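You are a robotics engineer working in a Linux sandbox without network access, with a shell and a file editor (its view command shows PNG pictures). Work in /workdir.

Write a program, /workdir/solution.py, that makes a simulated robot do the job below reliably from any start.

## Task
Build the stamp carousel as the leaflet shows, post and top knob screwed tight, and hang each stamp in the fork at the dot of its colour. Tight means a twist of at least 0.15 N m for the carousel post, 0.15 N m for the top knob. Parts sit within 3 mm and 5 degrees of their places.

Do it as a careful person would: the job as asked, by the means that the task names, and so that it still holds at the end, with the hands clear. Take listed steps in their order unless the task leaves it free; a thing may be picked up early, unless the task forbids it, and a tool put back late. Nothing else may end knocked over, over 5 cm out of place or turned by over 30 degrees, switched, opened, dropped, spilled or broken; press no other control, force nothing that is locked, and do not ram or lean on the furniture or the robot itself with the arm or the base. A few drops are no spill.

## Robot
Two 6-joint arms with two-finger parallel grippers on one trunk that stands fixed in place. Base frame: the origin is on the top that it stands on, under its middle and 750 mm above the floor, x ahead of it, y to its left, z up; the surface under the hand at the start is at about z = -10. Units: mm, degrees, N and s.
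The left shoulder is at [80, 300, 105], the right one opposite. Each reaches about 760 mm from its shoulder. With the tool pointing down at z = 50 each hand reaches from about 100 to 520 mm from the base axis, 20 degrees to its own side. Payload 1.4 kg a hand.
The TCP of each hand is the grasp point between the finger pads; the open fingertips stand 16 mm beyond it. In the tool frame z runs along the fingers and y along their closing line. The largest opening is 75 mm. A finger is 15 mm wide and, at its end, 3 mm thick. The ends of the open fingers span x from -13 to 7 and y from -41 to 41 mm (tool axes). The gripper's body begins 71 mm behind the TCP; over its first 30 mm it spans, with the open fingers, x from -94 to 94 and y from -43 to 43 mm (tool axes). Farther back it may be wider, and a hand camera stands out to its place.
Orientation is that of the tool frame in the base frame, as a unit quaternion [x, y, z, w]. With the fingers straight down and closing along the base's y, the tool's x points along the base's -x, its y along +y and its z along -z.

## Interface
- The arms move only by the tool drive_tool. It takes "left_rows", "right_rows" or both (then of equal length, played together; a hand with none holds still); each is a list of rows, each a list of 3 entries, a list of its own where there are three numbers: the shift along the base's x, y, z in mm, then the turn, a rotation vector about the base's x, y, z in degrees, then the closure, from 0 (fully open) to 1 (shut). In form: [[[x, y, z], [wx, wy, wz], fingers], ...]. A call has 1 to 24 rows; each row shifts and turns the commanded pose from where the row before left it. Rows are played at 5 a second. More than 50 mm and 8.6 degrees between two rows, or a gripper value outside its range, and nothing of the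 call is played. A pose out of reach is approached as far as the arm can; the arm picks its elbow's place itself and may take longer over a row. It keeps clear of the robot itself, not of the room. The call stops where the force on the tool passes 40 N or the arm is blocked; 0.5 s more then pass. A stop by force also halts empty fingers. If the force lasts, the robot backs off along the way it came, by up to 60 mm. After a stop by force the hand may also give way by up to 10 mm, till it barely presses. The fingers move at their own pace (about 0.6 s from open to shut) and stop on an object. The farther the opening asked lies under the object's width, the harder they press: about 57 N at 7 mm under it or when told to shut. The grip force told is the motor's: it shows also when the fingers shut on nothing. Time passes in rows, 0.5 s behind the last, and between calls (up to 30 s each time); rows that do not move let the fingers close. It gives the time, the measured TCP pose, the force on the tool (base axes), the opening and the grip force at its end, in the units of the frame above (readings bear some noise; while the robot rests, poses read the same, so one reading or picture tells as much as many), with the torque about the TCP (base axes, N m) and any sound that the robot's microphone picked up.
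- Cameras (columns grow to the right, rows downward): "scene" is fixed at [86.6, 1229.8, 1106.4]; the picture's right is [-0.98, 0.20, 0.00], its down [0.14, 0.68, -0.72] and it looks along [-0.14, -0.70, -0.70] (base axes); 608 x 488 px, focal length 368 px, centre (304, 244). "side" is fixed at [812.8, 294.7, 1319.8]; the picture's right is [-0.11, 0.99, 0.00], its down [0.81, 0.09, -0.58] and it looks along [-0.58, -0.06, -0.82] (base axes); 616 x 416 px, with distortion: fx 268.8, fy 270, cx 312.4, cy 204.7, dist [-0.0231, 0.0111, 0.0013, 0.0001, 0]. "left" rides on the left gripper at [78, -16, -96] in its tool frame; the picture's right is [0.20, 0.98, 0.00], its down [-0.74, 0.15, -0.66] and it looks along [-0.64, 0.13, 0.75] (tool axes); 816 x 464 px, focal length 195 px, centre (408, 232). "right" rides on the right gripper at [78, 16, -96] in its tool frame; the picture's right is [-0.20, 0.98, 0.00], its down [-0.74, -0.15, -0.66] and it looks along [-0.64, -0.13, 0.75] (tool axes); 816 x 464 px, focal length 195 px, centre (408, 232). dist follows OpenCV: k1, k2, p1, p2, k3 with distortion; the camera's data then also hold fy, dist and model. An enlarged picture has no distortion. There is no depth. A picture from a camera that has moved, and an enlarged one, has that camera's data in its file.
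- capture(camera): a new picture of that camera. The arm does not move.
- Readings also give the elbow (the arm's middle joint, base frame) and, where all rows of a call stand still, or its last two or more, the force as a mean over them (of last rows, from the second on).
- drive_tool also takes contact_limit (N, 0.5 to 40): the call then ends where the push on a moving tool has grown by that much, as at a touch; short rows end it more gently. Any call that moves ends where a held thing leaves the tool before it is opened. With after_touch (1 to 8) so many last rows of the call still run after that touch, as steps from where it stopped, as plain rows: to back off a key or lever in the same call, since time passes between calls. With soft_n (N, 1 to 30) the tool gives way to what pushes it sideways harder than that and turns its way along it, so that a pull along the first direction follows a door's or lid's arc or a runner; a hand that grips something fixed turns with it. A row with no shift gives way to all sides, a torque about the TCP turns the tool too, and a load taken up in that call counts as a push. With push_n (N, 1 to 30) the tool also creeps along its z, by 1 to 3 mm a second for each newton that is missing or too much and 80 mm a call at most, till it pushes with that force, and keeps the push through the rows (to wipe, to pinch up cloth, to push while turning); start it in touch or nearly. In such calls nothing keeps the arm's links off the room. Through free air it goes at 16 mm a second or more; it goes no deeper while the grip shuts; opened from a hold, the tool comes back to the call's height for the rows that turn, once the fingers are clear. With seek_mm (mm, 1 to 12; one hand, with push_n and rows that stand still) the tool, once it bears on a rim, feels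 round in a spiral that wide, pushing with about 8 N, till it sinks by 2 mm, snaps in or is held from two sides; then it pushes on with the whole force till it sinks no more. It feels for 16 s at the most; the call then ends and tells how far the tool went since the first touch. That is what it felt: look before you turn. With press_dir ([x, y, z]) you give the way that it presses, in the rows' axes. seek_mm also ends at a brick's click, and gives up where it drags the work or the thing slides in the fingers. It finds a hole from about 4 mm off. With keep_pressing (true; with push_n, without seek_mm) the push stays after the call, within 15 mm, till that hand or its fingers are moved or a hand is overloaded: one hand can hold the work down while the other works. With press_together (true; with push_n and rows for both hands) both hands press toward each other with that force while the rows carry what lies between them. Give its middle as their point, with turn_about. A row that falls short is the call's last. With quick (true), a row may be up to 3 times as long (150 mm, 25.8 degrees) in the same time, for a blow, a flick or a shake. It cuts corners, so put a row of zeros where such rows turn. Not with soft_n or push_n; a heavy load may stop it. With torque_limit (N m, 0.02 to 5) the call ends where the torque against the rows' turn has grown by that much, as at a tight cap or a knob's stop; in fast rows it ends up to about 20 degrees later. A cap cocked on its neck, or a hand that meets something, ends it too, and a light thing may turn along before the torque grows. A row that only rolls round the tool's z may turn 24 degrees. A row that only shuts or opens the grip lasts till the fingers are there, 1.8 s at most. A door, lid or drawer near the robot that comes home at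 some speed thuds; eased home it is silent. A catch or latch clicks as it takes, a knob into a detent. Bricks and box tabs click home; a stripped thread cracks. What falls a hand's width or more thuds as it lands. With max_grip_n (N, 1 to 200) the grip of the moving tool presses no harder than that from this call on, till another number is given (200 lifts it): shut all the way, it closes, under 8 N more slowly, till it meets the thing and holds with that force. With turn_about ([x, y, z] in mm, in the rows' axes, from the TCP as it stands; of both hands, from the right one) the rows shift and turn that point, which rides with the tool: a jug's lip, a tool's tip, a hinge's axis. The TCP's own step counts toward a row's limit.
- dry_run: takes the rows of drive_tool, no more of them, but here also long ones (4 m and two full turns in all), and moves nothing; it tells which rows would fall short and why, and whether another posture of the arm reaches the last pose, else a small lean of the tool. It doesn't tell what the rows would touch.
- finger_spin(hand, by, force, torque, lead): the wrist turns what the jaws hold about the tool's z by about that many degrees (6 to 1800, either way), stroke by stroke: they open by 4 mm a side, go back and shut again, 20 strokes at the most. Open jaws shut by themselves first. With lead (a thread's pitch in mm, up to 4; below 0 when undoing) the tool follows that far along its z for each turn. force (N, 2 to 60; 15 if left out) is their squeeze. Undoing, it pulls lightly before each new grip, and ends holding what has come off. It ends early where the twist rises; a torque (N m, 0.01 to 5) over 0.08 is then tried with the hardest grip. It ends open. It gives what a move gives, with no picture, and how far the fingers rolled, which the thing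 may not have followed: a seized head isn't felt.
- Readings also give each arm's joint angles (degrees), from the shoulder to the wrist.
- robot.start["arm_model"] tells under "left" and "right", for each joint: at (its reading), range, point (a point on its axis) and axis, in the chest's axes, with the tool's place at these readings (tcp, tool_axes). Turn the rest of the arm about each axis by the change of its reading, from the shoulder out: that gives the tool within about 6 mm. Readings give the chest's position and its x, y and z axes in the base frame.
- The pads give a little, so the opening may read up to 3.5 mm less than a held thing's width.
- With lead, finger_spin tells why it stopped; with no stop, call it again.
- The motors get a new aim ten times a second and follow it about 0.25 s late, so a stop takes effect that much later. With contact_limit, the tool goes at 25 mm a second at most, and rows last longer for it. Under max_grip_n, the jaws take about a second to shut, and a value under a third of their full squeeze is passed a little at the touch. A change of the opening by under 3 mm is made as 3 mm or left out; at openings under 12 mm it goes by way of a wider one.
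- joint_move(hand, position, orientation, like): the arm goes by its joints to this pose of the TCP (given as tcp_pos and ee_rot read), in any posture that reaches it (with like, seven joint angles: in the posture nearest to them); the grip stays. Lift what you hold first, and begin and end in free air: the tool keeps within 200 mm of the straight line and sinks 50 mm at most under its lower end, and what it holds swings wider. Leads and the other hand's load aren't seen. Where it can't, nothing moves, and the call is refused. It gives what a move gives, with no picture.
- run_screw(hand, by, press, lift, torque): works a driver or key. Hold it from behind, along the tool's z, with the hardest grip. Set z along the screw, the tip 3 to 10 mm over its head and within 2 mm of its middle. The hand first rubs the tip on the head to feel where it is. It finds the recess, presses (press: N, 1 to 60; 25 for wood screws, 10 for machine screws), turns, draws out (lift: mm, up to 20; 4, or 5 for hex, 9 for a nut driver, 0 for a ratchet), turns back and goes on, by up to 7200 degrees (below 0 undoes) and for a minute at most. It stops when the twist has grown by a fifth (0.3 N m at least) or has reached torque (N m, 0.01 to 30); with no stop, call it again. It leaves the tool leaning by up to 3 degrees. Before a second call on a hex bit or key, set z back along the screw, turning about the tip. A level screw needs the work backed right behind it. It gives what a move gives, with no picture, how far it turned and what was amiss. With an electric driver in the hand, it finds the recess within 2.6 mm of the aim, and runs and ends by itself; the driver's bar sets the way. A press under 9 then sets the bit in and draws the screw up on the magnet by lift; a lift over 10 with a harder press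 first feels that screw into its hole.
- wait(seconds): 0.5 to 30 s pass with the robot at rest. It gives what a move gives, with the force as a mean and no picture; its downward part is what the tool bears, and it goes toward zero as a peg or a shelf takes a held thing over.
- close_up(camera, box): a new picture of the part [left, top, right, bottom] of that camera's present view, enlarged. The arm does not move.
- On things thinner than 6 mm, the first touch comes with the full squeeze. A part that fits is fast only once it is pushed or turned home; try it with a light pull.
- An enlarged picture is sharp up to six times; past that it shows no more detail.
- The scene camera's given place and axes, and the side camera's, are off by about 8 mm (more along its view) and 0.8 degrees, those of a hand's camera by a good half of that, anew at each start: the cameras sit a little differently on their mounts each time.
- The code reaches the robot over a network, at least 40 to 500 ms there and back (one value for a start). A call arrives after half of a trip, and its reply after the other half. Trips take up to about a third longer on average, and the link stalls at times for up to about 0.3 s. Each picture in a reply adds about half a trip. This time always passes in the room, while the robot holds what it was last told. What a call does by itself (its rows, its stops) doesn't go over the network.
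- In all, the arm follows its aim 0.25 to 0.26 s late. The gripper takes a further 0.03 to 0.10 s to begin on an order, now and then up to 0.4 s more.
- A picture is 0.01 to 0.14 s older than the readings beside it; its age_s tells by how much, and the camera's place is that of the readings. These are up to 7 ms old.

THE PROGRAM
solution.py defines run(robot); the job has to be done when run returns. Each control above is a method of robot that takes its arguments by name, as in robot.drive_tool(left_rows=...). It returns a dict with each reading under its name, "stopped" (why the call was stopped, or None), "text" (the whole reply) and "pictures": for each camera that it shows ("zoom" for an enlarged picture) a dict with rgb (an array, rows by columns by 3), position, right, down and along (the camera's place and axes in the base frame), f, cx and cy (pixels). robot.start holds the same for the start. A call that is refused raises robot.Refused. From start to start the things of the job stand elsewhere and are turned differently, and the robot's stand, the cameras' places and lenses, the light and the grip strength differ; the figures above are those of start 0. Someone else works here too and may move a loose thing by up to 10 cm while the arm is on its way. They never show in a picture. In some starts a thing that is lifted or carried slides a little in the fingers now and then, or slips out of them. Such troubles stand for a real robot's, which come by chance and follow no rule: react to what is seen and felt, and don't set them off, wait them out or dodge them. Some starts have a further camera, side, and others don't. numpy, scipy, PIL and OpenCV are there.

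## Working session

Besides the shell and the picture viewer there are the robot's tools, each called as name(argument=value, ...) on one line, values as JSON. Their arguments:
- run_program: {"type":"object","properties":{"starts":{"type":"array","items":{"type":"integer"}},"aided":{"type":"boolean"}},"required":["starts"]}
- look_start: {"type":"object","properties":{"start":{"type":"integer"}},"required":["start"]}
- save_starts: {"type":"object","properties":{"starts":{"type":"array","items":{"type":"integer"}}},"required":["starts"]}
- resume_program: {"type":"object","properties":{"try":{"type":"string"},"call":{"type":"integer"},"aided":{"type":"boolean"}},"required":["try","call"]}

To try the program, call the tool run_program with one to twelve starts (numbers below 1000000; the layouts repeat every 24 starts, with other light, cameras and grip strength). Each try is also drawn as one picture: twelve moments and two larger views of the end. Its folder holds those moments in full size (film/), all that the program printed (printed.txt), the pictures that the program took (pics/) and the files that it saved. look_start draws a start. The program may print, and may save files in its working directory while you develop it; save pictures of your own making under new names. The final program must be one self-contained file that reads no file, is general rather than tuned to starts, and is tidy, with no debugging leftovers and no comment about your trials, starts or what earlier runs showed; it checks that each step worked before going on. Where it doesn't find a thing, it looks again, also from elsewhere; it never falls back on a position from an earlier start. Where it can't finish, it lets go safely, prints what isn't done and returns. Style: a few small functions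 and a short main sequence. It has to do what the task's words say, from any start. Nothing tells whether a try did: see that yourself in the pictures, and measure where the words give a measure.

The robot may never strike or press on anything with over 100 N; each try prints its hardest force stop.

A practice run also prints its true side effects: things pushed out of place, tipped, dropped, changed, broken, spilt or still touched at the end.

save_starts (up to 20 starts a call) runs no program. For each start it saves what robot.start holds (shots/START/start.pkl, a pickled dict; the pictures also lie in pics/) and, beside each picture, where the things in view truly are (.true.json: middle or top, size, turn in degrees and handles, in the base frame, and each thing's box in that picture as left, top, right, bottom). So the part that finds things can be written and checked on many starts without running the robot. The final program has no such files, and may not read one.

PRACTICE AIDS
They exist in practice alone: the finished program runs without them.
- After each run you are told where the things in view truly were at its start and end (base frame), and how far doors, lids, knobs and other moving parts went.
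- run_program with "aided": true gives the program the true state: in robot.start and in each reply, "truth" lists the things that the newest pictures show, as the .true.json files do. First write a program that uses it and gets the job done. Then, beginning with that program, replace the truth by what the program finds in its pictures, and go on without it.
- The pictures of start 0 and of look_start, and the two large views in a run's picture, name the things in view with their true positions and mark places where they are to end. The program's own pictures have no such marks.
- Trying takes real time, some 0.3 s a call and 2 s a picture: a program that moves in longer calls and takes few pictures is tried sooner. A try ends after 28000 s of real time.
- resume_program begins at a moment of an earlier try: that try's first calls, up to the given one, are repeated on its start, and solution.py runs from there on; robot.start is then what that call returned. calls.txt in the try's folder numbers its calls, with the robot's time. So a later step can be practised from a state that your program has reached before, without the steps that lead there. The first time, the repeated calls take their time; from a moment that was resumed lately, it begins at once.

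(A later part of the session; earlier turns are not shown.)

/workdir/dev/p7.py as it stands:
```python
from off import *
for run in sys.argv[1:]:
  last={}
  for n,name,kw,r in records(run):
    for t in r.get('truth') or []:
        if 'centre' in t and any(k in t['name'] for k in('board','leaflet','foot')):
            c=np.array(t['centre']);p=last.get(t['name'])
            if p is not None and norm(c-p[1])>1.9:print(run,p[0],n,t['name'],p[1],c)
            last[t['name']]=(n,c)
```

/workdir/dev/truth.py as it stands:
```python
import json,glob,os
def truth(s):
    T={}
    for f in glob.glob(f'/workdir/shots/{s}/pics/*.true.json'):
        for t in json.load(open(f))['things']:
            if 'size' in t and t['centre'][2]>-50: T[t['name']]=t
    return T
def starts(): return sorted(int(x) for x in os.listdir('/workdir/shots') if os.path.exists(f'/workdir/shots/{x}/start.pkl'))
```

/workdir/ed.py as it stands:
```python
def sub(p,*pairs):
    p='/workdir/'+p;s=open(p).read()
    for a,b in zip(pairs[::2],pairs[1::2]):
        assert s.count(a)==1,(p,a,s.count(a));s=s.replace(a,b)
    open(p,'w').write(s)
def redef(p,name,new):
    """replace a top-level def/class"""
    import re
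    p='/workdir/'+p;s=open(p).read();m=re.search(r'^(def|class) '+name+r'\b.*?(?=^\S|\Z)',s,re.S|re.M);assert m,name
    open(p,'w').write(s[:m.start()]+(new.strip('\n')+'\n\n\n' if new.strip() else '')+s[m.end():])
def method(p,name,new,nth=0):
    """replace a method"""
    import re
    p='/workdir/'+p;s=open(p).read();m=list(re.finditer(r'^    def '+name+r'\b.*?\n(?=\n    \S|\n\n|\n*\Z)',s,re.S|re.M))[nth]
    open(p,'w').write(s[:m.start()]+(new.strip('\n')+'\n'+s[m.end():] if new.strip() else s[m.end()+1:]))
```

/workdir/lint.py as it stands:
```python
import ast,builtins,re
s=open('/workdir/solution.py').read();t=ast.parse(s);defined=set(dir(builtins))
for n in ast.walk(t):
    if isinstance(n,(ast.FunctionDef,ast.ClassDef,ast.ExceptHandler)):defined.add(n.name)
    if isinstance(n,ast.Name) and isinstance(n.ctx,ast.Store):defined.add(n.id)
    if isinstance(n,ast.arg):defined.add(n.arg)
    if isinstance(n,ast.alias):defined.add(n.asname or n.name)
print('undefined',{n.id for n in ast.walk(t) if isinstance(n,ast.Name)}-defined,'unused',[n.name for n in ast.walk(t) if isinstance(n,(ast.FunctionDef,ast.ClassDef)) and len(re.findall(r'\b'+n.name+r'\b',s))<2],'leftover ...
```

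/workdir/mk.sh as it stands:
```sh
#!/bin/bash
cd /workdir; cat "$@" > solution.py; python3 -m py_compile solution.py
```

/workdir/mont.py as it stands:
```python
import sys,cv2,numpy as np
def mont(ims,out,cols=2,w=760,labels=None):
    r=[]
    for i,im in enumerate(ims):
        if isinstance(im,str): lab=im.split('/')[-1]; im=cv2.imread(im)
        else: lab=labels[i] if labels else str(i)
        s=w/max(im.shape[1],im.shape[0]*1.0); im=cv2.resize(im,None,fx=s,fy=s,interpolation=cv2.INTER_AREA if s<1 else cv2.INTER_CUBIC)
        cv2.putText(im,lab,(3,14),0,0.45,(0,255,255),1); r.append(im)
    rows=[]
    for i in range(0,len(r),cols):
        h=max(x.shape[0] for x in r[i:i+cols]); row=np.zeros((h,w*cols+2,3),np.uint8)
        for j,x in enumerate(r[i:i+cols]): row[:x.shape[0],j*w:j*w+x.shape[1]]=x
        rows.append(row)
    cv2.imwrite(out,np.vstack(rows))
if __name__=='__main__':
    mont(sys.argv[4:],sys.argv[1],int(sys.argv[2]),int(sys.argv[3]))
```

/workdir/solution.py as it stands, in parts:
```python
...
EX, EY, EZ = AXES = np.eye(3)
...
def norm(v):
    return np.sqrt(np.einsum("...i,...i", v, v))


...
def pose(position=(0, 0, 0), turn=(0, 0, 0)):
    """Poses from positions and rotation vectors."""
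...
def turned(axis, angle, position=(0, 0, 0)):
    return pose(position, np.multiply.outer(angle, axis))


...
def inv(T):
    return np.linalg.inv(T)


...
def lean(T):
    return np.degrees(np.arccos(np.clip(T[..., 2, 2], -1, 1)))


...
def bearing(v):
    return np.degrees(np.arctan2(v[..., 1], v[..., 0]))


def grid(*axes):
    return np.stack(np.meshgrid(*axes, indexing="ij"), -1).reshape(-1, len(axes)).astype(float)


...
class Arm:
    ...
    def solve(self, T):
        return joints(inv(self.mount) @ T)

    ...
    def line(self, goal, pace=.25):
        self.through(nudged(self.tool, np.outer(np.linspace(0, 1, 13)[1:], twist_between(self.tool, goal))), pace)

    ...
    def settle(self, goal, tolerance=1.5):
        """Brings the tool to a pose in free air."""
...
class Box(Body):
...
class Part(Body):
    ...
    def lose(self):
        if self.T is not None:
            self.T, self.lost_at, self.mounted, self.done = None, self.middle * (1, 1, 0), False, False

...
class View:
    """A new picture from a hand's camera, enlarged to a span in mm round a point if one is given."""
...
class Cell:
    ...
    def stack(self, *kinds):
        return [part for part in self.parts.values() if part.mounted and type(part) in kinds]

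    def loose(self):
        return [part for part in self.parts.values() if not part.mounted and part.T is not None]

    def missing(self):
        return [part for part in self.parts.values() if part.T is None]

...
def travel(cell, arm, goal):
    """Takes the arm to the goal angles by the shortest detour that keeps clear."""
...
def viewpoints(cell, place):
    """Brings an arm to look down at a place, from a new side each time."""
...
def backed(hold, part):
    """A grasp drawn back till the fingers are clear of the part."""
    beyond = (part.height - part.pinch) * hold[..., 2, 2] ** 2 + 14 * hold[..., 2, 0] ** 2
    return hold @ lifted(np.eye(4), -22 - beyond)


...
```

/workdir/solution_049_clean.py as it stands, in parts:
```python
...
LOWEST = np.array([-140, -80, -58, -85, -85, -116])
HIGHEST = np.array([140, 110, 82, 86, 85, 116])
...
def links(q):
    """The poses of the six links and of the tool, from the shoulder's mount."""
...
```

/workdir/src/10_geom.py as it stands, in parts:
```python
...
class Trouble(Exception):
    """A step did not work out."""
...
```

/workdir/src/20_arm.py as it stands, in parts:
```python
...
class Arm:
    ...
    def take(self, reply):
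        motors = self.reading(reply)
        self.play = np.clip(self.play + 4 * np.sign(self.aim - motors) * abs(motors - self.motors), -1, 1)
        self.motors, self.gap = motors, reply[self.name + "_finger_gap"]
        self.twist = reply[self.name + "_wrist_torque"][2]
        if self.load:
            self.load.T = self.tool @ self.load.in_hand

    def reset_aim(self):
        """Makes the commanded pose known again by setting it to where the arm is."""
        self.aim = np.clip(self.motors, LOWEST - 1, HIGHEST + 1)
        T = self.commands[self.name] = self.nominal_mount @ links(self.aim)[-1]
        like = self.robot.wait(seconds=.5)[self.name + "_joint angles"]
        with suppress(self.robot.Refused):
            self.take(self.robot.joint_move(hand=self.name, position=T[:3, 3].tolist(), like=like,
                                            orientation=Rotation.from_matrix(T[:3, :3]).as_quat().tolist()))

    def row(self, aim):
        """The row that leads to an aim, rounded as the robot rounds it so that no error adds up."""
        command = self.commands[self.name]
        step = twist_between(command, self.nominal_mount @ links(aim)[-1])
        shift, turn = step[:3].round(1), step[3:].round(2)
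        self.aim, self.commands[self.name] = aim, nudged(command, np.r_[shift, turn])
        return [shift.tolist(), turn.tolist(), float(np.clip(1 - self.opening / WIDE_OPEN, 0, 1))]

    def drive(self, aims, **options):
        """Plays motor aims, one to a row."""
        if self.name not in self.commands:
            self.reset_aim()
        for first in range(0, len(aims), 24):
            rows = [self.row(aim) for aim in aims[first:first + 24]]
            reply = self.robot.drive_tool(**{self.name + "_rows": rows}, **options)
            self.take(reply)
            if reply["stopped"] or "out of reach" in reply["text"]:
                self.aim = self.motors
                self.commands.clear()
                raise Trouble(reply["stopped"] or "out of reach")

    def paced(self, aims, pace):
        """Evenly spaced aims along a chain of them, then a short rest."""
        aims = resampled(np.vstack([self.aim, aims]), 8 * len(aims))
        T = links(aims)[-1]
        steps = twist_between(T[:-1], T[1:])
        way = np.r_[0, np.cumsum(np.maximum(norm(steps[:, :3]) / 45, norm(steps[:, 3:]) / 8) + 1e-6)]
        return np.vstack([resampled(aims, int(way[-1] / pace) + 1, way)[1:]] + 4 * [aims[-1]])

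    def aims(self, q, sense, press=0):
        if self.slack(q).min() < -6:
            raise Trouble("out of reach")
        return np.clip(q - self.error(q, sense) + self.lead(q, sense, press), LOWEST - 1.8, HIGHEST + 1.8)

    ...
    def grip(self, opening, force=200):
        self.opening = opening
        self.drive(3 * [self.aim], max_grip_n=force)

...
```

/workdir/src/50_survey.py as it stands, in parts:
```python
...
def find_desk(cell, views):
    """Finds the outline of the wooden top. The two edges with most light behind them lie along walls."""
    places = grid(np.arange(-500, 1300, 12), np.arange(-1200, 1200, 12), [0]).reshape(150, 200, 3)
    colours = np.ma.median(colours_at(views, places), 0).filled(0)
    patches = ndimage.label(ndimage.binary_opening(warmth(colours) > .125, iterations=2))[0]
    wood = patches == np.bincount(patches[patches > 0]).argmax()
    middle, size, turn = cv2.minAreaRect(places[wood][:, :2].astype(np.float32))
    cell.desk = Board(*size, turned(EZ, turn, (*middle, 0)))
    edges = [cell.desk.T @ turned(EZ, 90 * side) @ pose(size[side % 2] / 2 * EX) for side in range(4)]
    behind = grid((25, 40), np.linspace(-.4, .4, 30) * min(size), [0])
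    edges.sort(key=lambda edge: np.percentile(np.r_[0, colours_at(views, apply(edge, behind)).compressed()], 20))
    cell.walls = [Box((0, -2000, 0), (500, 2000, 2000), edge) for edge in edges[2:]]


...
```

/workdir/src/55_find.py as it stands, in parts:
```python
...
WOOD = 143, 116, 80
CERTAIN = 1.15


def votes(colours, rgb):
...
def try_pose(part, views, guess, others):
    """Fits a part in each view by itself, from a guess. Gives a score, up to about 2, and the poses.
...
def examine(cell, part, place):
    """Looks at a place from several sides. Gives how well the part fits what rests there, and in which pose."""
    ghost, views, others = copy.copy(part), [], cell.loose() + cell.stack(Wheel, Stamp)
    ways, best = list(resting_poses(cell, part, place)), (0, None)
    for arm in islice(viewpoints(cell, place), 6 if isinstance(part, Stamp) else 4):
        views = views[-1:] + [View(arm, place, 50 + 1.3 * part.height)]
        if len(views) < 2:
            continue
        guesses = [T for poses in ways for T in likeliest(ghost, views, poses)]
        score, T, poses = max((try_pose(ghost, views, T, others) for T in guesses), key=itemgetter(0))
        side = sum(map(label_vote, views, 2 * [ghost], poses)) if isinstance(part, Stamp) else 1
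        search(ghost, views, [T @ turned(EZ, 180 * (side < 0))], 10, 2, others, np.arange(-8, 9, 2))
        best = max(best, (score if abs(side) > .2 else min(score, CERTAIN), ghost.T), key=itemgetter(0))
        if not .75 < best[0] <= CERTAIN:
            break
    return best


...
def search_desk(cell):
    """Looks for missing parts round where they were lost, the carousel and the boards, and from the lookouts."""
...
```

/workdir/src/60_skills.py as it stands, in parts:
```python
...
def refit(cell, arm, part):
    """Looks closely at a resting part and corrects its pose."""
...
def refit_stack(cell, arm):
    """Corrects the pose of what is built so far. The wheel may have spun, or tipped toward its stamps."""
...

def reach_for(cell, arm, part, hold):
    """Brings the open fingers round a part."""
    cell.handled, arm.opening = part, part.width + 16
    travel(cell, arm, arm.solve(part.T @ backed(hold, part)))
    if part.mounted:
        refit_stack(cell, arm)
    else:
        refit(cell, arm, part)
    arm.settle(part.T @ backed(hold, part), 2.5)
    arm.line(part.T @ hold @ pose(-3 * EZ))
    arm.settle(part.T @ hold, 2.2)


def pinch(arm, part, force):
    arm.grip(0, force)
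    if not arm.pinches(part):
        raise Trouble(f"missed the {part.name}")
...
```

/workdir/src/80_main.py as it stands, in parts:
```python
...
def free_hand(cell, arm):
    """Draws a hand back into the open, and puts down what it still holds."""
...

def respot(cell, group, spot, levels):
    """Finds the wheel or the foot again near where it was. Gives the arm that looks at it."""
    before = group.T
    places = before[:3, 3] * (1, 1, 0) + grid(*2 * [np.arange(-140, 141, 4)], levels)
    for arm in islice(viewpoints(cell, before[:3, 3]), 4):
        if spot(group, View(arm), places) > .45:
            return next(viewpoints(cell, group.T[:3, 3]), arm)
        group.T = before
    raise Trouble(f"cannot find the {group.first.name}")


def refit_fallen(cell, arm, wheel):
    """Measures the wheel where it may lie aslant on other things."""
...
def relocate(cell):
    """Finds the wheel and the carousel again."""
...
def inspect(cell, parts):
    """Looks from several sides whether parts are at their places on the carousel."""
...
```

```bash
cd /workdir && cat dev/rec.py dev/aid.py dev/sim.py dev/simall.sh l.sh lg2.sh && cat dev/q8.py dev/n4.py
```

```text
# ================================================================ practice harness
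import pickle as _pk, time as _time, traceback as _tb, os as _os
np.set_printoptions(precision=2, suppress=True, linewidth=250)
cv2.setNumThreads(1)
def wrap(angle): return (angle + 180) % 360 - 180
def log(*a):
    with open('log.txt', 'a') as f: print(f'[{_R.n} {_R.clock:.0f}s cpu{_time.process_time():.0f}]', *a, file=f)
class Rec:
    def __init__(s, robot):
        s.robot, s.start, s.Refused, s.n, s.clock, s.truth = robot, robot.start, robot.Refused, 0, robot.start['clock'], {}
        s.keep('start', {}, s.start)
    def keep(s, name, kw, r):
        s.clock = r.get('clock', s.clock); s.last = r
        for t in r.get('truth') or []:
            if 'centre' in t and t['centre'][2] > -50: s.truth[t['name']] = t
        slim = dict(r); slim['pictures'] = {k: {a: b for a, b in p.items() if a != 'rgb'} for k, p in (r.get('pictures') or {}).items()}
        with open('rec.pkl', 'ab') as f: _pk.dump((s.n, name, kw, slim), f)
        extra = [l for l in r['text'].split('\n') if l and not l.startswith(('left_', 'right_', 'chest', 'head pan', 'clock', 'left joints allow', 'right joints allow'))]
        if extra and name not in ('capture', 'close_up', 'start'): log('TEXT', name, ' | '.join(extra)[:400])
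    def __getattr__(s, name):
        def call(**kw):
            s.n += 1
            r = getattr(s.robot, name)(**kw); s.keep(name, kw, r); return r
        return call
def harness(main):
    def run(robot):
        global _R
        _R = Rec(robot)
        try: main(_R)
        except Exception: log(_tb.format_exc()); print(_tb.format_exc()[-300:])
        log('END')
    return run
def draw(v, bodies=(), others=()):
    im = (255 * (v.image[:, :, ::-1] / 255) ** .75).astype(np.uint8).copy()
    im[cv2.morphologyEx(v.free, cv2.MORPH_GRADIENT, np.ones((2, 2), np.uint8)) > 0] = (255, 0, 255)
    for b in bodies:
        for u in v.project(v.edges(b, [*bodies, *others])[0]): cv2.circle(im, tuple((u * 16).astype(int)), 14, (0, 255, 0), -1, cv2.LINE_AA, 4)
    return im

NAMES = {'foot': 'carousel foot', 'post': 'carousel post', 'collar': 'brass collar', 'wheel': 'stamp wheel', 'spacer': 'nylon spacer', 'knob': 'top knob'}
def true_of(name):
    return _R.truth.get(NAMES.get(name)) or next((t for n, t in _R.truth.items() if n.endswith('stamp') and name.endswith('stamp') and n.split()[0] == name.split()[0]), None)
def tr(*names):
    return ' '.join(f"{n}:{t['centre']} y{t['yaw']} t{t['tilt']}" for n in names if (t := true_of(n)))
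def true_pose(n):
    t = true_of(n); return _S['G'] @ turned(EZ, t['yaw'] - 90 * (n == 'wheel'), (*t['centre'][:2], t['foot_top_z'][0]))
_S = dict(G=None, k=0, quiet=0, tried=[], votes=[])
def gauge(cell):
    f, w = true_of('foot'), true_of('wheel')
    if f and w and _S['G'] is None:
        a = wrap(bearing(cell.wheel.T[:3, 3] - cell.foot.T[:3, 3]) - bearing(np.subtract(w['centre'], f['centre'])))
        _S['G'] = turned(EZ, a, cell.foot.T[:3, 3]) @ pose(-np.array([*f['centre'][:2], f['foot_top_z'][0]]))
def around(name):
    def deco(g):
        f = globals()[name]; globals()[name] = lambda *a, **k: g(f, *a, **k)
    return deco
def _by(n=2): return [x.name for x in _tb.extract_stack() if x.name[0] not in '_<'][-n:]
def _err(b, T=None):
    b = getattr(b, 'first', b); T = b.T if T is None else T
    t = _S['G'] is not None and hasattr(b, 'name') and true_of(b.name)
    return f"err {(apply(T, b.height / 2 * EZ) - apply(_S['G'], t['centre'])).round()} y{wrap(bearing(T[:3, 0]) - bearing(true_pose(b.name)[:3, 0])) * (type(b) != Part):.0f} t{t['tilt']}" if t else ''
def _note(what, share, before, body, views, others=()):
    before = body.T if before is None else before
    _S['k'] += 1; k = _S['k']; ps = list(getattr(body, 'places', [body])); n = getattr(ps[0], 'name', 'box'); _os.makedirs('fits', exist_ok=True)
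    log(f'#{k}', what, n, f'{share:.2f}', 'at', body.T[:3, 3].round(1), f'lean {lean(body.T):.1f}', 'moved', twist_between(before, body.T).round(1), _err(body))
    for i, v in enumerate(views[-2:]): cv2.imwrite(f'fits/{k:03d}{"ab"[i]}_{n.split()[0]}_{share:.2f}.jpg', draw(v, [body], others))
    with open('fits.pkl', 'ab') as f: _pk.dump((k, [(getattr(b, 'name', 'box'), b.T) for b in ps], [(v.n, v.T, v.tool, v.gap) for v in views], share, [(b.name, b.T) for b in others if hasattr(b, 'name')], what, before, [v.arm.balance for v in views]), f)
@around('fit')
def _f(f, body, views, spread, others=(), *a, **k):
    before = body.T; r = f(body, views, spread, others, *a, **k)
    if not _S['quiet']: _note(_by(1)[0], r[0], before, body, views, others)
    return r
@around('track')
def _f(f, body, view, stages, spread, others=(), *a, **k):
    before = body.T; _S['quiet'] += 1
    try: r = f(body, view, stages, spread, others, *a, **k)
    finally: _S['quiet'] -= 1
    if not _S['quiet']: _note(_by(1)[0], r, before, body, [view], others)
    return r
@around('try_pose')
def _f(f, part, views, guess, others):
    _S['quiet'] += 1
    try: r = f(part, views, guess, others)
    finally: _S['quiet'] -= 1
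    _S['tried'].append((_R.n, r, views)); return r
@around('label_vote')
def _f(f, *a):
    r = f(*a); _S['votes'].append(round(float(r), 2)); return r
@around('examine')
def _f(f, cell, part, place):
    _S['tried'], _S['votes'] = [], []; r = f(cell, part, place); T = r[1] if r[0] > .95 else None; t = _S['G'] is not None and true_of(part.name)
    log('examine', part.name, place.round(), 'off', t and norm((place - apply(_S['G'], t['centre']))[:2]).round(), 'FOUND ' + _err(part, T) + f' lean {lean(T):.0f}' if T is not None else 'no', 'votes', _S['votes'])
    for n in sorted({x[0] for x in _S['tried']}):
        L = sorted([x for x in _S['tried'] if x[0] == n], key=lambda x: -x[1][0]); ghost = copy.copy(part)
        log('  tried', ' '.join(f'{x[1][0]:.2f}/{lean(x[1][1]):.0f}' for x in L[:7]))
        for v, ghost.T in zip(L[0][2], L[0][1][2]): _note('examine', L[0][1][0], ghost.T, ghost, [v])
    return r
@around('look_round')
def _f(f, cell, arm):
    r = f(cell, arm); gauge(cell); _S['cell'] = cell; log('calib', arm.name, arm.calibration.round(2).tolist()); return r
def _state(cell, what):
    robots = [a.robot for a in cell.arms]
    for a in cell.arms: a.robot = None
    def plain(o):
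        if isinstance(o, (Body, Arm, Cell)): return ('obj', type(o).__name__, id(o), {k: plain(v) for k, v in vars(o).items()})
        if isinstance(o, list): return [plain(x) for x in o]
        if isinstance(o, dict): return {k: plain(v) for k, v in o.items()}
        return o
    with open('states.pkl', 'ab') as f: _pk.dump((_R.n, what, plain(cell), _S['G']), f)
    for a, r in zip(cell.arms, robots): a.robot = r
def revive(s, robot, made=None):
    made = {} if made is None else made
    if isinstance(s, tuple) and len(s) == 4 and isinstance(s[0], str) and s[0] == 'obj':
        if s[2] not in made:
            o = made[s[2]] = object.__new__(globals()[s[1]]); vars(o).update(revive(s[3], robot, made))
            if s[1] == 'Arm': o.robot = robot
        return made[s[2]]
    if isinstance(s, list): return [revive(x, robot, made) for x in s]
    if isinstance(s, dict): return {k: revive(v, robot, made) for k, v in s.items()}
    return s
@around('find_parts')
def _f(f, cell, views):
    _state(cell, ('find_parts', [(v.n, v.T, v.tool, v.gap, v.arm.balance) for v in views])); log('find_parts', len(views), [n for n, p in cell.parts.items() if p.T is None]); return f(cell, views)
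@around('cheapest')
def _f(f, cell, *o):
    r = f(cell, *o); log('grasp', _by(1)[0], r[1].name, r[2], r[3], f'cost {min(c.min() for c, _ in o):.0f}'); return r
@around('check_seat')
def _f(f, cell, arm, part):
    r = f(cell, arm, part); log('seat', part.name, part.mounted, r, f"score {_S['last']:.2f}"); return r
@around('search')
def _f(f, *a, **k):
    r = _S['last'] = f(*a, **k); return r
for _n in ('install', 'recover'):
    @around(_n)
    def _f(f, cell, part, _n=_n):
        _state(cell, (_n, part.name)); log('BEGIN', _n, part.name); r = f(cell, part); log('DONE', _n, tr(part.name)); return r
_vi = View.__init__
def _vinit(s, *a, **k): _vi(s, *a, **k); s.n = _R.n
View.__init__ = _vinit
_ro = Arm.rock
def _rock(s, goal): _ro(s, goal); log('rock', _by(1)[0], s.tool[:3, 3].round(1), twist_between(goal, s.tool).round(1), np.round(_R.last[s.name + '_wrist_force']), s.gap)
Arm.rock = _rock
def _trouble(s, *a): Exception.__init__(s, *a); log('TROUBLE', *a, _by(7))
Trouble.__init__ = _trouble
_dr = Arm.drive
def _drive(s, aims, *a, **k):
    m0, a0 = s.motors, s.aim; r = _dr(s, aims, *a, **k)
    with open('drives.pkl', 'ab') as f: _pk.dump(dict(n=_R.n, arm=s.name, m0=m0, a0=a0, m=s.motors, a=s.aim, k=len(aims), load=s.load and s.load.name, by=_by(4), tool=s.tool, gap=s.gap, F=_R.last[s.name + '_wrist_force'], T=_R.last[s.name + '_wrist_torque']), f)
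    return r
Arm.drive = _drive
"""planner-only simulation on true layouts"""
from off import *
import off,traceback
from truth import truth,starts
NAMES={'foot':'carousel foot','post':'carousel post','collar':'brass collar','wheel':'stamp wheel','spacer':'nylon spacer','knob':'top knob'}
class Rob: pass
def drive(s,aims,pace=1.,rest=4,**o):
    s.motors=s.aim=np.array(aims[-1]);s.gap=s.opening if s.opening else getattr(s,'w',0);s.gn=o.get('max_grip_n',getattr(s,'gn',200));s.twist=.1 if s.gn<100 else .5
    if s.load:s.load.T=s.tool@s.load.in_hand
Arm.drive=drive;Arm.lead=lambda s,q,sense,press=0:0*q+1e-6*sense
Arm.settle=lambda s,g,t=0:s.follow(s.solve(g)[None])
for f in('refit','refit_stack','measure_load','check_seat'):setattr(off,f,lambda *a,**k:1)
off.lower=lambda arm,T,s=0:arm.follow(arm.solve(T@inv(arm.load.in_hand))[None]) or True
out=[];_r=off.reach_for;_s=off.set_aside;_t=off.travel
def rf(cell,arm,part,hold):
    arm.w=part.width;r=_r(cell,arm,part,hold);out.append(f"{arm.name[0].upper()}{180-np.degrees(np.arctan2(-hold[2,0],hold[2,2]))%360:.0f}");return r
off.reach_for=rf
def sa(cell,part,*a):out.append('('+part.name[:3]);_s(cell,part,*a);out.append(')')
off.set_aside=sa
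_d=off.drag_out
def dg(cell,part):
    T=part.T;out.append('DRAG');W=[];ch=off.cheapest
    def spy(*a):r=ch(*a);W.append(r[0]);return r
    off.cheapest=spy
    for a in cell.arms:a.w=30
    try:_d(cell,part)
    finally:part.T=T;off.cheapest=ch
    if not W or abs(part.lost_at-W[-1][-1,:3,3]).max()>1:return
    d=W[-1][-1,:3,3]-W[-1][0,:3,3];part.T=pose(d*(1,1,0))@T;out.append(str(d[:2].round().astype(int)));raise Dragged
class Dragged(Exception):pass
off.drag_out=dg
def do(cell,p):
    for _ in range(4):
        try:return install(cell,p)
        except Dragged:pass
    raise Trouble('drags')
def make(s):
    T=truth(s);rob=Rob();rob.start=pickle.load(open(f'/workdir/shots/{s}/start.pkl','rb'));cell=Cell(rob);rng=np.random.default_rng(s)
    z0=T['carousel foot']['foot_top_z'][0]
    for n,p in cell.parts.items():
        t=T.get(NAMES.get(n)) or next((t for m,t in T.items() if m.endswith('stamp') and n.endswith('stamp') and m.split()[0]==n.split()[0]),None)
        if not t:continue
        if s%24==11 and n=='post':rng=np.random.default_rng(59);rng.choice([-1,1])
        ax=(EY if t['tilt']>90 and 'stamp' in n else EX)*rng.choice([-1,1])
        p.T=turned(EZ,t['yaw']-90*(n=='wheel'),np.array(t['centre'])-z0*EZ)@turned(ax,t['tilt'])@pose(-p.height/2*EZ)
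    K=cell.parts['wheel'].T@turned(EZ,90);K[2,3]=8;y=bearing(K[:3,0]);y=min((-90,-139,180,-180),key=lambda a:abs(a-y))
    cell.boards=[Board(230,270,K@pose((18.5,-26,0))),Board(150,250,K@pose((473.5,-38,0)))]
    D=turned(EZ,y,apply(K,(268,-40,-8)));cell.desk=Board(1200,800,D);cell.walls=[Box((0,-2000,0),(500,2000,2000),D@turned(EZ,a)@pose(d*EX)) for a,d in((90,400),(180,600))]
    L=T.get('carousel leaflet');cell.fixtures.append(Leaflet((turned(EZ,L['yaw'],(*L['centre'][:2],0))@pose(-96.5*EY) if L else D@pose((0,190,0)))@turned(EX,63.3)))
    cell.parts['foot'].mounted=True;cell.pegs=[pillar([(4, 0), (4, 12)], T) for T in cell.boards[0].T @ pose([(89, 115, 0), (-18, 26, 0)])]
    for a in cell.arms:
        a.calibration[3,2]=-z0
        if a.name=='left' or cell.parts['foot'].T[1,3]<60:a.ready=True;a.berth=PARKED;a.motors=PARKED.copy()
    return cell
if __name__=='__main__':
  for s in [int(x) for x in sys.argv[1:]] or starts():
    cell=make(s);out.clear();t0=time.time()
    for n in [*SEATS,*(c+' stamp' for c in HANGING_ORDER)]:
        p=cell.parts[n];out.append(' '+n[:3]+':')
        if p.T is None:continue
        try:do(cell,p)
        except Trouble as e:
            out.append(f'!!{e} {[x.name for x in traceback.extract_tb(e.__traceback__)][2:]}')
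            if n in SEATS:break
            for a in cell.arms:a.load=None;a.motors=a.berth.copy()
            p.T=None
    print(s,''.join(out),f'{time.time()-t0:.0f}s',flush=True)
a=("$@"); h=$((${#a[@]}/2)); export OMP_NUM_THREADS=1 OPENBLAS_NUM_THREADS=1
(python3 sim.py ${a[@]:0:$h} > /tmp/a.txt 2>&1 &  python3 sim.py ${a[@]:$h} >/tmp/b.txt 2>&1; wait); cat /tmp/a.txt /tmp/b.txt | sed -E 's/ [a-z@]+:([LR](0|8|16|24|32|-12))?( |$)/ /g; s/ [a-z@]+:([LR](0|8|16|24|32|-12))?( |$)/ /g; s/ [a-z@]+:([LR](0|8|16|24|32|-12))?( |$)/ /g;s/ [a-z@]+:([LR](0|8|16|24|32|-12))?( |$)/ /g;s/ [a-z@]+:([LR](0|8|16|24|32|-12))?( |$)/ /g'
#!/bin/bash
# l.sh RUN pattern before after
./lg.sh $1 ${5:-150} | sed 's/ [0-9]*s\]/]/; s/-0\.\([] ]\)/0\1/g; s/\.\([] ]\)/\1/g' | grep -E -m${6:-9} -B${3:-0} -A${4:-0} "$2"
#!/bin/bash
# lg2.sh RUN a b [width]
awk -F'[][ ]' -v a=$2 -v b=$3 '$2>=a && $2<=b' /workdir/runs/$1/log.txt | grep -v ' #[0-9]* examine\|seat \|find_parts\|TEXT' | grep -v "${5:-NOTHING}" | sed -E "s/^\[([0-9]+) [^]]*\]/\1/; s/([0-9])\.([] ])/\1\2/g; s/ +/ /g; s/\[ /[/g; s/ \]/]/g; s/', '/,/g" | cut -c1-${4:-170}
"""least model distance of the arm to the walls"""
from off import *
for d in sorted(sum([glob.glob(f'/workdir/runs/{p}*/drives.pkl') for p in sys.argv[1:]],[])):
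    run=d.split('/')[-2];S=os.path.exists(d.replace('drives','states')) and states(run)
    if not S:continue
    cell=revive(S[0][2]);best=(999,)
    for a in cell.arms:
        D=[x for x in loadall(d) if x['arm']==a.name]
        if not D:continue
        m=np.array([x['m'] for x in D]);q=m+a.error(m,0);c,r=arm_balls(a,q,40)
        for w in cell.walls:
            e=w.room(c)-r;i,j=np.unravel_index(e.argmin(),e.shape)
            if e[i,j]<best[0]:best=(round(e[i,j]),'ball',int(j),c[i,j].round(),D[i]['n'],D[i]['by'][-3:],'wall dir',round(bearing(w.T[:3,0])))
    if best[0]<45:print(run,np.ptp(cell.desk.bounds,axis=0)[:2].round(),*best)
from sim import *
import collections
def poke(cell,shape,tip=0):
    lump=Part('x',[(1,0),(1,20)],pinch=9);ground=apply(shape.T, shape.outline)[:, 2].min()
    for start in apply(shape.T, np.outer((.2, .5, .85), shape.height * EZ)):
        for step in 25 * heading(TURNS[::2]) + EZ:
            places = (*(start-step)[:2], ground) + np.outer(range(4), step)
            kerbs = [board.beside(places) for board in cell.boards if ground < BOARD / 2]
            room = np.min([open_room(cell, places, lump), -cell.desk.beside(places) - 60, *kerbs], 0)[1:]
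            if room.min() >= min(room[0], shape.height / 2) and grasp_costs(cell, lump, pose(places), shape).min()<np.inf: return True
def scene(s,rng):
    cell=make(s);names=[*SEATS,*(c+' stamp' for c in HANGING_ORDER)];k=rng.choice([i for i in range(13) if i!=2 and cell.parts[names[i]].T is not None])
    for n in names[:k]:
        p=cell.parts[n];p.T,p.mounted=seat(cell,p),True
    p=cell.parts[names[k]];home=p.middle*(1,1,0);p.T=None
    for q in cell.loose():
        if k>2 and norm((q.middle-cell.foot.middle)[:2])<122:q.T=None
    for _ in range(999):
        at=home+rng.normal(0,50,3)*(1,1,0);rest=p.rests[rng.choice([2,2,3,0] if k>4 else [0,2] if p.name in('collar','spacer') else [2] if k==0 else [0,2,3,4])]
        at[2]=8*(min(x.beside(at) for x in cell.boards)<0);T=laid(p,turned(EZ,rng.uniform(0,360))@rest,pose(at));P=apply(T,p.outline)
        if min(x.room(P).min() for x in cell.bodies())>-.1 and cell.desk.beside(P).max()<0:break
    p.T=T;return cell,p
def kind(cell,p):
    if any(c.min()<np.inf for c,_ in aside_options(cell,p,None)):return 'grasp'
    shape=copy.copy(p);p.T=None
    try:
        for r in(14,22,31):
            if any(c.min()<np.inf for c,_ in drag_options(cell,shape,Part('x',[(r,0),(r,20)],pinch=9))):return 'drag'
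        return 'poke' if poke(cell,shape) else 'none'
    finally:p.T=shape.T
if __name__=='__main__':
    C=collections.Counter();t0=time.time()
    for k in range(int(sys.argv[1]),9999,2):
        rng=np.random.default_rng(k);s=int(rng.choice([x for x in range(23) if x!=10]));cell,p=scene(s,rng);r=kind(cell,p);C[r]+=1
        if r in('poke','none'):print(k,s,p.name,p.middle.round(),round(lean(p.T)),'foot',round(norm((p.middle-cell.foot.middle)[:2])),r,flush=True)
        if time.time()-t0>200:break
    print(C)
```

```bash
cd /workdir && python3 - <<'E'
from ed import *
method('src/20_arm.py','reset_aim','''
    def present_aim(self):
        """The motors' aim. Where the commanded pose is not known, it is first set to where the arm is."""
        if self.name not in self.commands:
            self.aim = np.clip(self.motors, LOWEST - 1, HIGHEST + 1)
            T = self.commands[self.name] = self.nominal_mount @ links(self.aim)[-1]
            like = self.robot.wait(seconds=.5)[self.name + "_joint angles"]
            with suppress(self.robot.Refused):
                self.take(self.robot.joint_move(hand=self.name, position=T[:3, 3].tolist(), like=like,
                                                orientation=Rotation.from_matrix(T[:3, :3]).as_quat().tolist()))
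        return self.aim
''')
method('src/20_arm.py','drive','''
    def drive(self, aims, **options):
        """Plays motor aims, one to a row."""
        self.present_aim()
        for first in range(0, len(aims), 24):
            rows = [self.row(aim) for aim in aims[first:first + 24]]
            try:
                reply = self.robot.drive_tool(**{self.name + "_rows": rows}, **options)
                self.take(reply)
                if reply["stopped"] or "out of reach" in reply["text"]:
                    raise Trouble(reply["stopped"] or "out of reach")
            except (Trouble, self.robot.Refused):
                self.commands.clear()
                raise
''')
sub('src/20_arm.py','np.vstack([self.aim, aims])','np.vstack([self.present_aim(), aims])','3 * [self.aim]','3 * [self.present_aim()]')
E
grep -n "reset_aim" -r src dev | head; ./mk.sh src/*.py; python3 lint.py
```

```text
undefined set() unused ['run'] leftovers []
```

```bash
cd /workdir && python3 - <<'E'
from ed import *
redef('src/80_main.py','respot','''
def respot(cell, group, spot, levels):
    """Finds the wheel or the foot again, first near where it was. Gives the arm that looks at it."""
    before = group.T
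    for middle in (T[:3, 3] for T in (before, cell.boards[0].T, cell.foot.T)):
        places = middle * (1, 1, 0) + grid(*2 * [np.arange(-140, 141, 4)], levels)
        for arm in islice(viewpoints(cell, middle), 3):
            if spot(group, View(arm), places) > .45:
                return next(viewpoints(cell, group.T[:3, 3]), arm)
            group.T = before
    raise Trouble(f"cannot find the {group.first.name}")
''')
redef('src/80_main.py','recover','''
def recheck_round(cell, place):
    """Looks whether the loose parts near a place still rest as they did."""
    near = [part for part in cell.loose() if part is not cell.wheel and norm((part.middle - place)[:2]) < 75]
    for arm in islice(viewpoints(cell, place), 1 if near else 0):
        for part in near:
            try:
                refit(cell, arm, part)
            except Trouble:
                part.lose()


def recover(cell, part):
    """Frees the hands, and finds out anew where the carousel and the parts in doubt are."""
    try:
        for arm in cell.arms:
            free_hand(cell, arm)
    finally:
        for doubtful in {part, cell.handled} - {None, cell.wheel, *(arm.load for arm in cell.arms)}:
            if not doubtful.mounted:
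                doubtful.lose()
    relocate(cell)
    inspect(cell, {part, *cell.stack(Stamp)} - {cell.wheel})
    if cell.handled in cell.missing():
        recheck_round(cell, cell.handled.lost_at)
    search_desk(cell)
    if part.T is None:
        raise Trouble(f"cannot find the {part.name}")
''')
sub('src/55_find.py','''        score, T, poses = max((try_pose(ghost, views, T, others) for T in guesses), key=itemgetter(0))
''','''        fits = [try_pose(ghost, views, T, others) for T in guesses]
        score, T, poses = max(fits, key=lambda found: found[0] + UPTURNED * (lean(found[1]) > 150))
''','CERTAIN = 1.15\n','CERTAIN = 1.15\nUPTURNED = .2  # odds for an upturned knob, which looks much like an upright one\n')
sub('src/50_survey.py','Box((0, -2000, 0)','Box((-25, -2000, 0)')
redef('src/60_skills.py','reach_for','''
def reach_for(cell, arm, part, hold):
    """Brings the open fingers round a part. Gives the hold, which does not follow the roll of a lying part."""
    cell.handled, arm.opening, expected = part, part.width + 16, part.T
    travel(cell, arm, arm.solve(part.T @ backed(hold, part)))
    if part.mounted:
        refit_stack(cell, arm)
    else:
        refit(cell, arm, part)
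    if lean(part.T) > 60:
        hold = turned(EZ, bearing((inv(part.T) @ expected)[:3, 0])) @ hold
    arm.settle(part.T @ backed(hold, part), 2.5)
    arm.line(part.T @ hold @ pose(-3 * EZ))
    arm.settle(part.T @ hold, 2.2)
    return hold
''')
sub('src/60_skills.py','''    reach_for(cell, arm, part, hold)
    offset''','''    hold = reach_for(cell, arm, part, hold)
    offset''')
sub('dev/sim.py','Box((0,-2000,0)','Box((-25,-2000,0)')
E
./mk.sh src/*.py; python3 lint.py; awk 'length>120' solution.py; nproc; cd dev; time bash simall.sh 1 2 4 5 6 19 29 47
```

```text
undefined set() unused ['run'] leftovers []
2
Traceback (most recent call last):
  File "/workdir/dev/sim.py", line 61, in <module>
    try:do(cell,p)
        ~~^^^^^^^^
  File "/workdir/dev/sim.py", line 34, in do
    try:return install(cell,p)
               ~~~~~~~^^^^^^^^
  File "/workdir/src/70_build.py", line 161, in install
    arm = stack_on(cell, part)
  File "/workdir/src/70_build.py", line 33, in stack_on
    clear_round(cell, foot.middle, cell.wheel.radius + 10, part, cell.parts["collar"], cell.wheel)
    ~~~~~~~~~~~^^^^^^^^^^^^^^^^^^^^^^^^^^^^^^^^^^^^^^^^^^^^^^^^^^^^^^^^^^^^^^^^^^^^^^^^^^^^^^^^^^^
  File "/workdir/src/60_skills.py", line 216, in clear_round
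    set_aside(cell, part)
    ~~~~~~~~~^^^^^^^^^^^^
  File "/workdir/dev/sim.py", line 18, in sa
    def sa(cell,part,*a):out.append('('+part.name[:3]);_s(cell,part,*a);out.append(')')
                                                       ~~^^^^^^^^^^^^^^
  File "/workdir/src/60_skills.py", line 209, in set_aside
    pick(cell, arm, part, grasp(part, tilt, turn))
    ~~~~^^^^^^^^^^^^^^^^^^^^^^^^^^^^^^^^^^^^^^^^^^
  File "/workdir/src/60_skills.py", line 96, in pick
    clasp(cell, arm, part, hold)
    ~~~~~^^^^^^^^^^^^^^^^^^^^^^^
  File "/workdir/src/60_skills.py", line 89, in clasp
    hold = reach_for(cell, arm, part, hold)
  File "/workdir/dev/sim.py", line 16, in rf
    arm.w=part.width;r=_r(cell,arm,part,hold);out.append(f"{arm.name[0].upper()}{180-np.degrees(np.arctan2(-hold[2,0],hold[2,2]))%360:.0f}");return r
                       ~~^^^^^^^^^^^^^^^^^^^^
  File "/workdir/src/60_skills.py", line 69, in reach_for
    travel(cell, arm, arm.solve(part.T @ backed(hold, part)))
    ~~~~~~^^^^^^^^^^^^^^^^^^^^^^^^^^^^^^^^^^^^^^^^^^^^^^^^^^^
  File "/workdir/src/40_plan.py", line 117, in travel
    arm.follow(best[1], .8 if arm.load else 1.)
    ~~~~~~~~~~^^^^^^^^^^^^^^^^^^^^^^^^^^^^^^^^^
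  File "/workdir/src/20_arm.py", line 131, in follow
    self.drive(self.paced(self.aims(path, sense[1:], press), pace), **options)
               ~~~~~~~~~~^^^^^^^^^^^^^^^^^^^^^^^^^^^^^^^^^^^^^^^^^
  File "/workdir/src/20_arm.py", line 116, in paced
    aims = resampled(np.vstack([self.present_aim(), aims]), 8 * len(aims))
                                ~~~~~~~~~~~~~~~~^^
  File "/workdir/src/20_arm.py", line 86, in present_aim
    like = self.robot.wait(seconds=.5)[self.name + "_joint angles"]
           ^^^^^^^^^^^^^^^
AttributeError: 'Rob' object has no attribute 'wait'
Traceback (most recent call last):
  File "/workdir/dev/sim.py", line 61, in <module>
    try:do(cell,p)
        ~~^^^^^^^^
  File "/workdir/dev/sim.py", line 34, in do
    try:return install(cell,p)
               ~~~~~~~^^^^^^^^
  File "/workdir/src/70_build.py", line 161, in install
    arm = stack_on(cell, part)
  File "/workdir/src/70_build.py", line 34, in stack_on
    arm, spin = fetch(cell, part, foot.T @ lifted(np.eye(4), [seat, tip + 22]))
                ~~~~~^^^^^^^^^^^^^^^^^^^^^^^^^^^^^^^^^^^^^^^^^^^^^^^^^^^^^^^^^^
  File "/workdir/src/60_skills.py", line 239, in fetch
    pick(cell, arm, part, grasp(part, tilt, turn))
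    ~~~~^^^^^^^^^^^^^^^^^^^^^^^^^^^^^^^^^^^^^^^^^^
  File "/workdir/src/60_skills.py", line 96, in pick
    clasp(cell, arm, part, hold)
    ~~~~~^^^^^^^^^^^^^^^^^^^^^^^
  File "/workdir/src/60_skills.py", line 89, in clasp
    hold = reach_for(cell, arm, part, hold)
  File "/workdir/dev/sim.py", line 16, in rf
    arm.w=part.width;r=_r(cell,arm,part,hold);out.append(f"{arm.name[0].upper()}{180-np.degrees(np.arctan2(-hold[2,0],hold[2,2]))%360:.0f}");return r
                       ~~^^^^^^^^^^^^^^^^^^^^
  File "/workdir/src/60_skills.py", line 69, in reach_for
    travel(cell, arm, arm.solve(part.T @ backed(hold, part)))
    ~~~~~~^^^^^^^^^^^^^^^^^^^^^^^^^^^^^^^^^^^^^^^^^^^^^^^^^^^
  File "/workdir/src/40_plan.py", line 117, in travel
    arm.follow(best[1], .8 if arm.load else 1.)
    ~~~~~~~~~~^^^^^^^^^^^^^^^^^^^^^^^^^^^^^^^^^
  File "/workdir/src/20_arm.py", line 131, in follow
    self.drive(self.paced(self.aims(path, sense[1:], press), pace), **options)
               ~~~~~~~~~~^^^^^^^^^^^^^^^^^^^^^^^^^^^^^^^^^^^^^^^^^
  File "/workdir/src/20_arm.py", line 116, in paced
    aims = resampled(np.vstack([self.present_aim(), aims]), 8 * len(aims))
                                ~~~~~~~~~~~~~~~~^^
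  File "/workdir/src/20_arm.py", line 86, in present_aim
    like = self.robot.wait(seconds=.5)[self.name + "_joint angles"]
           ^^^^^^^^^^^^^^^
AttributeError: 'Rob' object has no attribute 'wait'
real	0m2.276s
user	0m2.198s
sys	0m0.279s
```

```bash
cd /workdir && ./lg2.sh 050_start363 930 955 200; echo; ./lg2.sh 050_start354 1295 1315 200; cd dev; python3 p7.py 050_start363 050_start354
```

```text
944 examine green stamp [353 -182 20] off 15.0 FOUND err [-8 3 -1] y-1 t98 lean 99 votes [-1.49, -1.42]
944 tried 1.39/99 1.08/99 0.96/95 0.96/98 0.93/99 0.89/101 0.87/84
944 DONE recover green stamp:[316.0, -169.0, 11.0] y-126.0 t98
944 BEGIN install green stamp
944 TROUBLE no grasp within reach ['build,attempt,install,hang,fetch,set_aside,cheapest']
944 TROUBLE no grasp within reach ['attempt,install,hang,fetch,set_aside,drag_out,cheapest']
944 grasp drag_out left 32 285 cost -10
946 #182 refit green stamp 0.60 at [309.8 -157.8 17.8] lean 99.0 moved [1.4 -4.7 -1.4 0.6 -0.6 0.1] err [-7 -1 -2] y-0 t98
948 rock settle [318.3 -160.7 18.5] [-0 -1 1.5 -0.2 -0.1 0] [-1 1 -0] 56.1
952 BEGIN recover green stamp

1300 examine white stamp [465 -13 12] off 66.0 no votes [0.0, 0.0, 0.0, 0.0, 0.0, 0.0, 0.0, 0.0, 0.0, 0.09]
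1300 tried 0.84/1 0.82/0 0.71/0 0.68/97 0.65/85 0.64/110 0.63/113
1300 tried 0.76/1 0.76/0 0.63/0 0.61/85 0.57/86 0.56/110 0.55/87
1300 tried 0.67/0 0.65/0 0.61/109 0.60/1 0.58/102 0.57/109 0.54/109
1300 tried 0.83/0 0.79/1 0.69/109 0.66/102 0.65/93 0.65/0 0.64/109
1300 tried 0.70/112 0.67/0 0.67/0 0.67/0 0.64/84 0.63/110 0.63/84
1304 examine white stamp [403 -64 20] off 26.0 FOUND err [-4 3 3] y3 t103 lean 103 votes [0.95, 1.1]
1304 tried 1.49/103 1.26/102 1.17/99 1.12/96 1.11/107 0.98/110 0.93/0
1304 DONE recover white stamp:[407.0, -45.0, 15.0] y100.0 t103
1304 BEGIN install white stamp
1304 TROUBLE no grasp within reach ['build,attempt,install,hang,fetch,set_aside,cheapest']
1304 grasp drag_out left 24 300 cost -8
1306 #300 refit white stamp 0.53 at [393.1 -4.7 25.6] lean 103.0 moved [-1.9 2 -1.2 0.2 -3.3 -0.5] err [-4 5 2] y-10 t103
1308 rock settle [400.5 -48.6 21.6] [-0.5 0.6 0.4 -0 -0.1 0.1] [-5 5 -2] 40.0
1312 BEGIN recover white stamp
050_start363 949 950 stamp board [251. -17.   0.] [227. -11.   0.]
050_start363 1146 1147 stamp board [228. -11.   0.] [220. -12.   0.]
050_start354 1309 1310 stamp board [224.   6.   2.] [193.   5.   2.]
050_start354 1762 1763 stamp board [193.   4.   2.] [201.   9.   2.]
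050_start354 1835 1836 stamp board [201.   9.   2.] [210.   6.   2.]
050_start354 1837 1838 stamp board [211.   5.   2.] [213.   3.   2.]
050_start354 1972 1973 stamp board [213.   3.   2.] [220.   1.   2.]
050_start354 1978 1979 stamp board [221.   1.   2.] [219.   2.   2.]
```

```bash
cd /workdir && sed -i 's/^Arm.drive=drive;/Arm.drive=drive;Arm.present_aim=lambda s:s.aim;/' dev/sim.py && cd dev && time bash simall.sh 1 2 4 5 6 19 29 47; cat q5.py; python3 q5.py 050_start363 946 953;  python3 q5.py 050_start354 1306 1313
```

```text
The post is tightened with 0.40 N m.
The knob is tightened with 0.40 N m.
1  pos:(bluR8)R-55R8 kno:R40R16 yel:(whiR8)R8 7s
The post is tightened with 0.40 N m.
The knob is tightened with 0.40 N m.
2  pos:(posL-70)R62R24 spa:(spaL-12)R24 kno:R48R24 yel:(whiR8)R8 whi:(whiR0)R24 pur:(purR70)R48 17s
The post is tightened with 0.40 N m.
The knob is tightened with 0.40 N m.
4  pos:(blaR8)R24R8 kno:R16R8 5s
The post is tightened with 0.40 N m.
The knob is tightened with 0.40 N m.
5  pos:(bluR8)(blaR8)R24R0 kno:R32R16 yel:(whiR8)R8 7s
The post is tightened with 0.40 N m.
The knob is tightened with 0.40 N m.
6  pos:L16R24 kno:L24R40 ora:(oraR0)L16 10s
The post is tightened with 0.40 N m.
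The knob is tightened with 0.40 N m.
19  pos:R16R0 kno:R48R0 yel:(bluR8)R0 ora:(oraR-70)(oraR-40)R8 10s
The post is tightened with 0.40 N m.
The knob is tightened with 0.40 N m.
29  pos:(bluR8)(blaR8)R16R0 kno:R32R0 yel:(whiR8)(yelR-12)R8 15s
The post is tightened with 0.40 N m.
The knob is tightened with 0.40 N m.
47  pos:(blaR8)L24R8 spa:(spaL-25)R24 kno:R16R16 ora:(oraR80)R48 9s
from off import *
R=records(sys.argv[1]);a,b=int(sys.argv[2]),int(sys.argv[3])
for n,name,kw,r in R:
    if a<=n<=b and 'left_tcp_pos' in r:
        h='right' if 'right_rows' in kw or kw.get('hand')=='right' else 'left'
        print(n,name,h,len(kw.get(h+'_rows',[])),joints(inv(pose((60,300 if h=='left' else -300,105)))@tp(r,h)).round(),np.round(r[h+'_tcp_pos']),np.round(r[h+'_wrist_force']),r[h+'_finger_gap'],r['stopped'] and r['stopped'][:40])
947 drive_tool left 9 [-59.  41. -12.  34.  -7.  12.] [ 311. -140.    7.] [-6. 12.  1.] 56.1 None
948 drive_tool left 24 [-59.  41. -13.  35.  -7.  12.] [ 310. -141.    8.] [-1.  1. -0.] 56.1 None
949 drive_tool left 3 [-59.  41. -13.  35.  -7.  12.] [ 310. -141.    8.] [-2.  3. -1.] 38.1 None
950 drive_tool left 12 [-67.  33.  -0.  28.  -3.   5.] [ 243. -142.   10.] [ 6. -9.  0.] 38.1 None
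951 drive_tool left 3 [-67.  33.   0.  28.  -2.   4.] [ 241. -142.   10.] [ 4. -7. -1.] 56.1 None
952 drive_tool left 8 [-66.  28.   2.  32.  -3.   5.] [ 239. -123.   36.] [  3. -10.   0.] 56.1 None
953 wait left 0 [-66.  28.   2.  32.  -3.   5.] [ 239. -123.   36.] [  4. -11.  -1.] 56.1 None
1307 drive_tool left 8 [-45.  38. -12.  38.  -9.  14.] [401. -62.  22.] [-3.  4.  3.] 40.0 None
1308 drive_tool left 24 [-45.  38. -13.  38.  -9.  14.] [402. -62.  25.] [-5.  5. -2.] 40.0 None
1309 drive_tool left 3 [-45.  38. -12.  38.  -9.  14.] [403. -63.  26.] [-4.  4.  0.] 24.1 None
1310 drive_tool left 12 [-54.  35.  -7.  35.  -5.   6.] [ 338. -101.   27.] [ 6. -6. -1.] 24.1 None
1311 drive_tool left 3 [-54.  35.  -7.  35.  -5.   6.] [ 338. -101.   27.] [ 5. -7. -0.] 40.0 None
1312 drive_tool left 8 [-54.  31.  -7.  39.  -5.   6.] [331. -87.  54.] [ 5. -5. -1.] 40.0 None
1313 drive_tool left 7 [-54.  31.  -8.  40.  -5.   6.] [331. -87.  57.] [-1.  1. -4.] 40.0 None
real	0m44.562s
user	1m16.484s
sys	0m0.950s
```

```bash
cd /workdir && cat v.sh && python3 - <<'E'
import glob,cv2,numpy as np
fs=[glob.glob('runs/050_start363/fits/182a*')[0],glob.glob('runs/050_start354/fits/300a*')[0]]
cv2.imwrite('/tmp/m.png',np.hstack([cv2.resize(cv2.imread(f),(700,398)) for f in fs]))
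E
```

```text
#!/bin/bash
# v.sh cols width RUN k k k [RUN k k ...]
c=$1; w=$2; shift 2; f=()
for a in "$@"; do if [[ $a == *start* ]]; then r=$a; else f+=(/workdir/runs/$r/fits/$(printf %03d $a)[ab]_*); fi; done
python3 /workdir/mont.py /tmp/m.png $c $w "${f[@]}"
```

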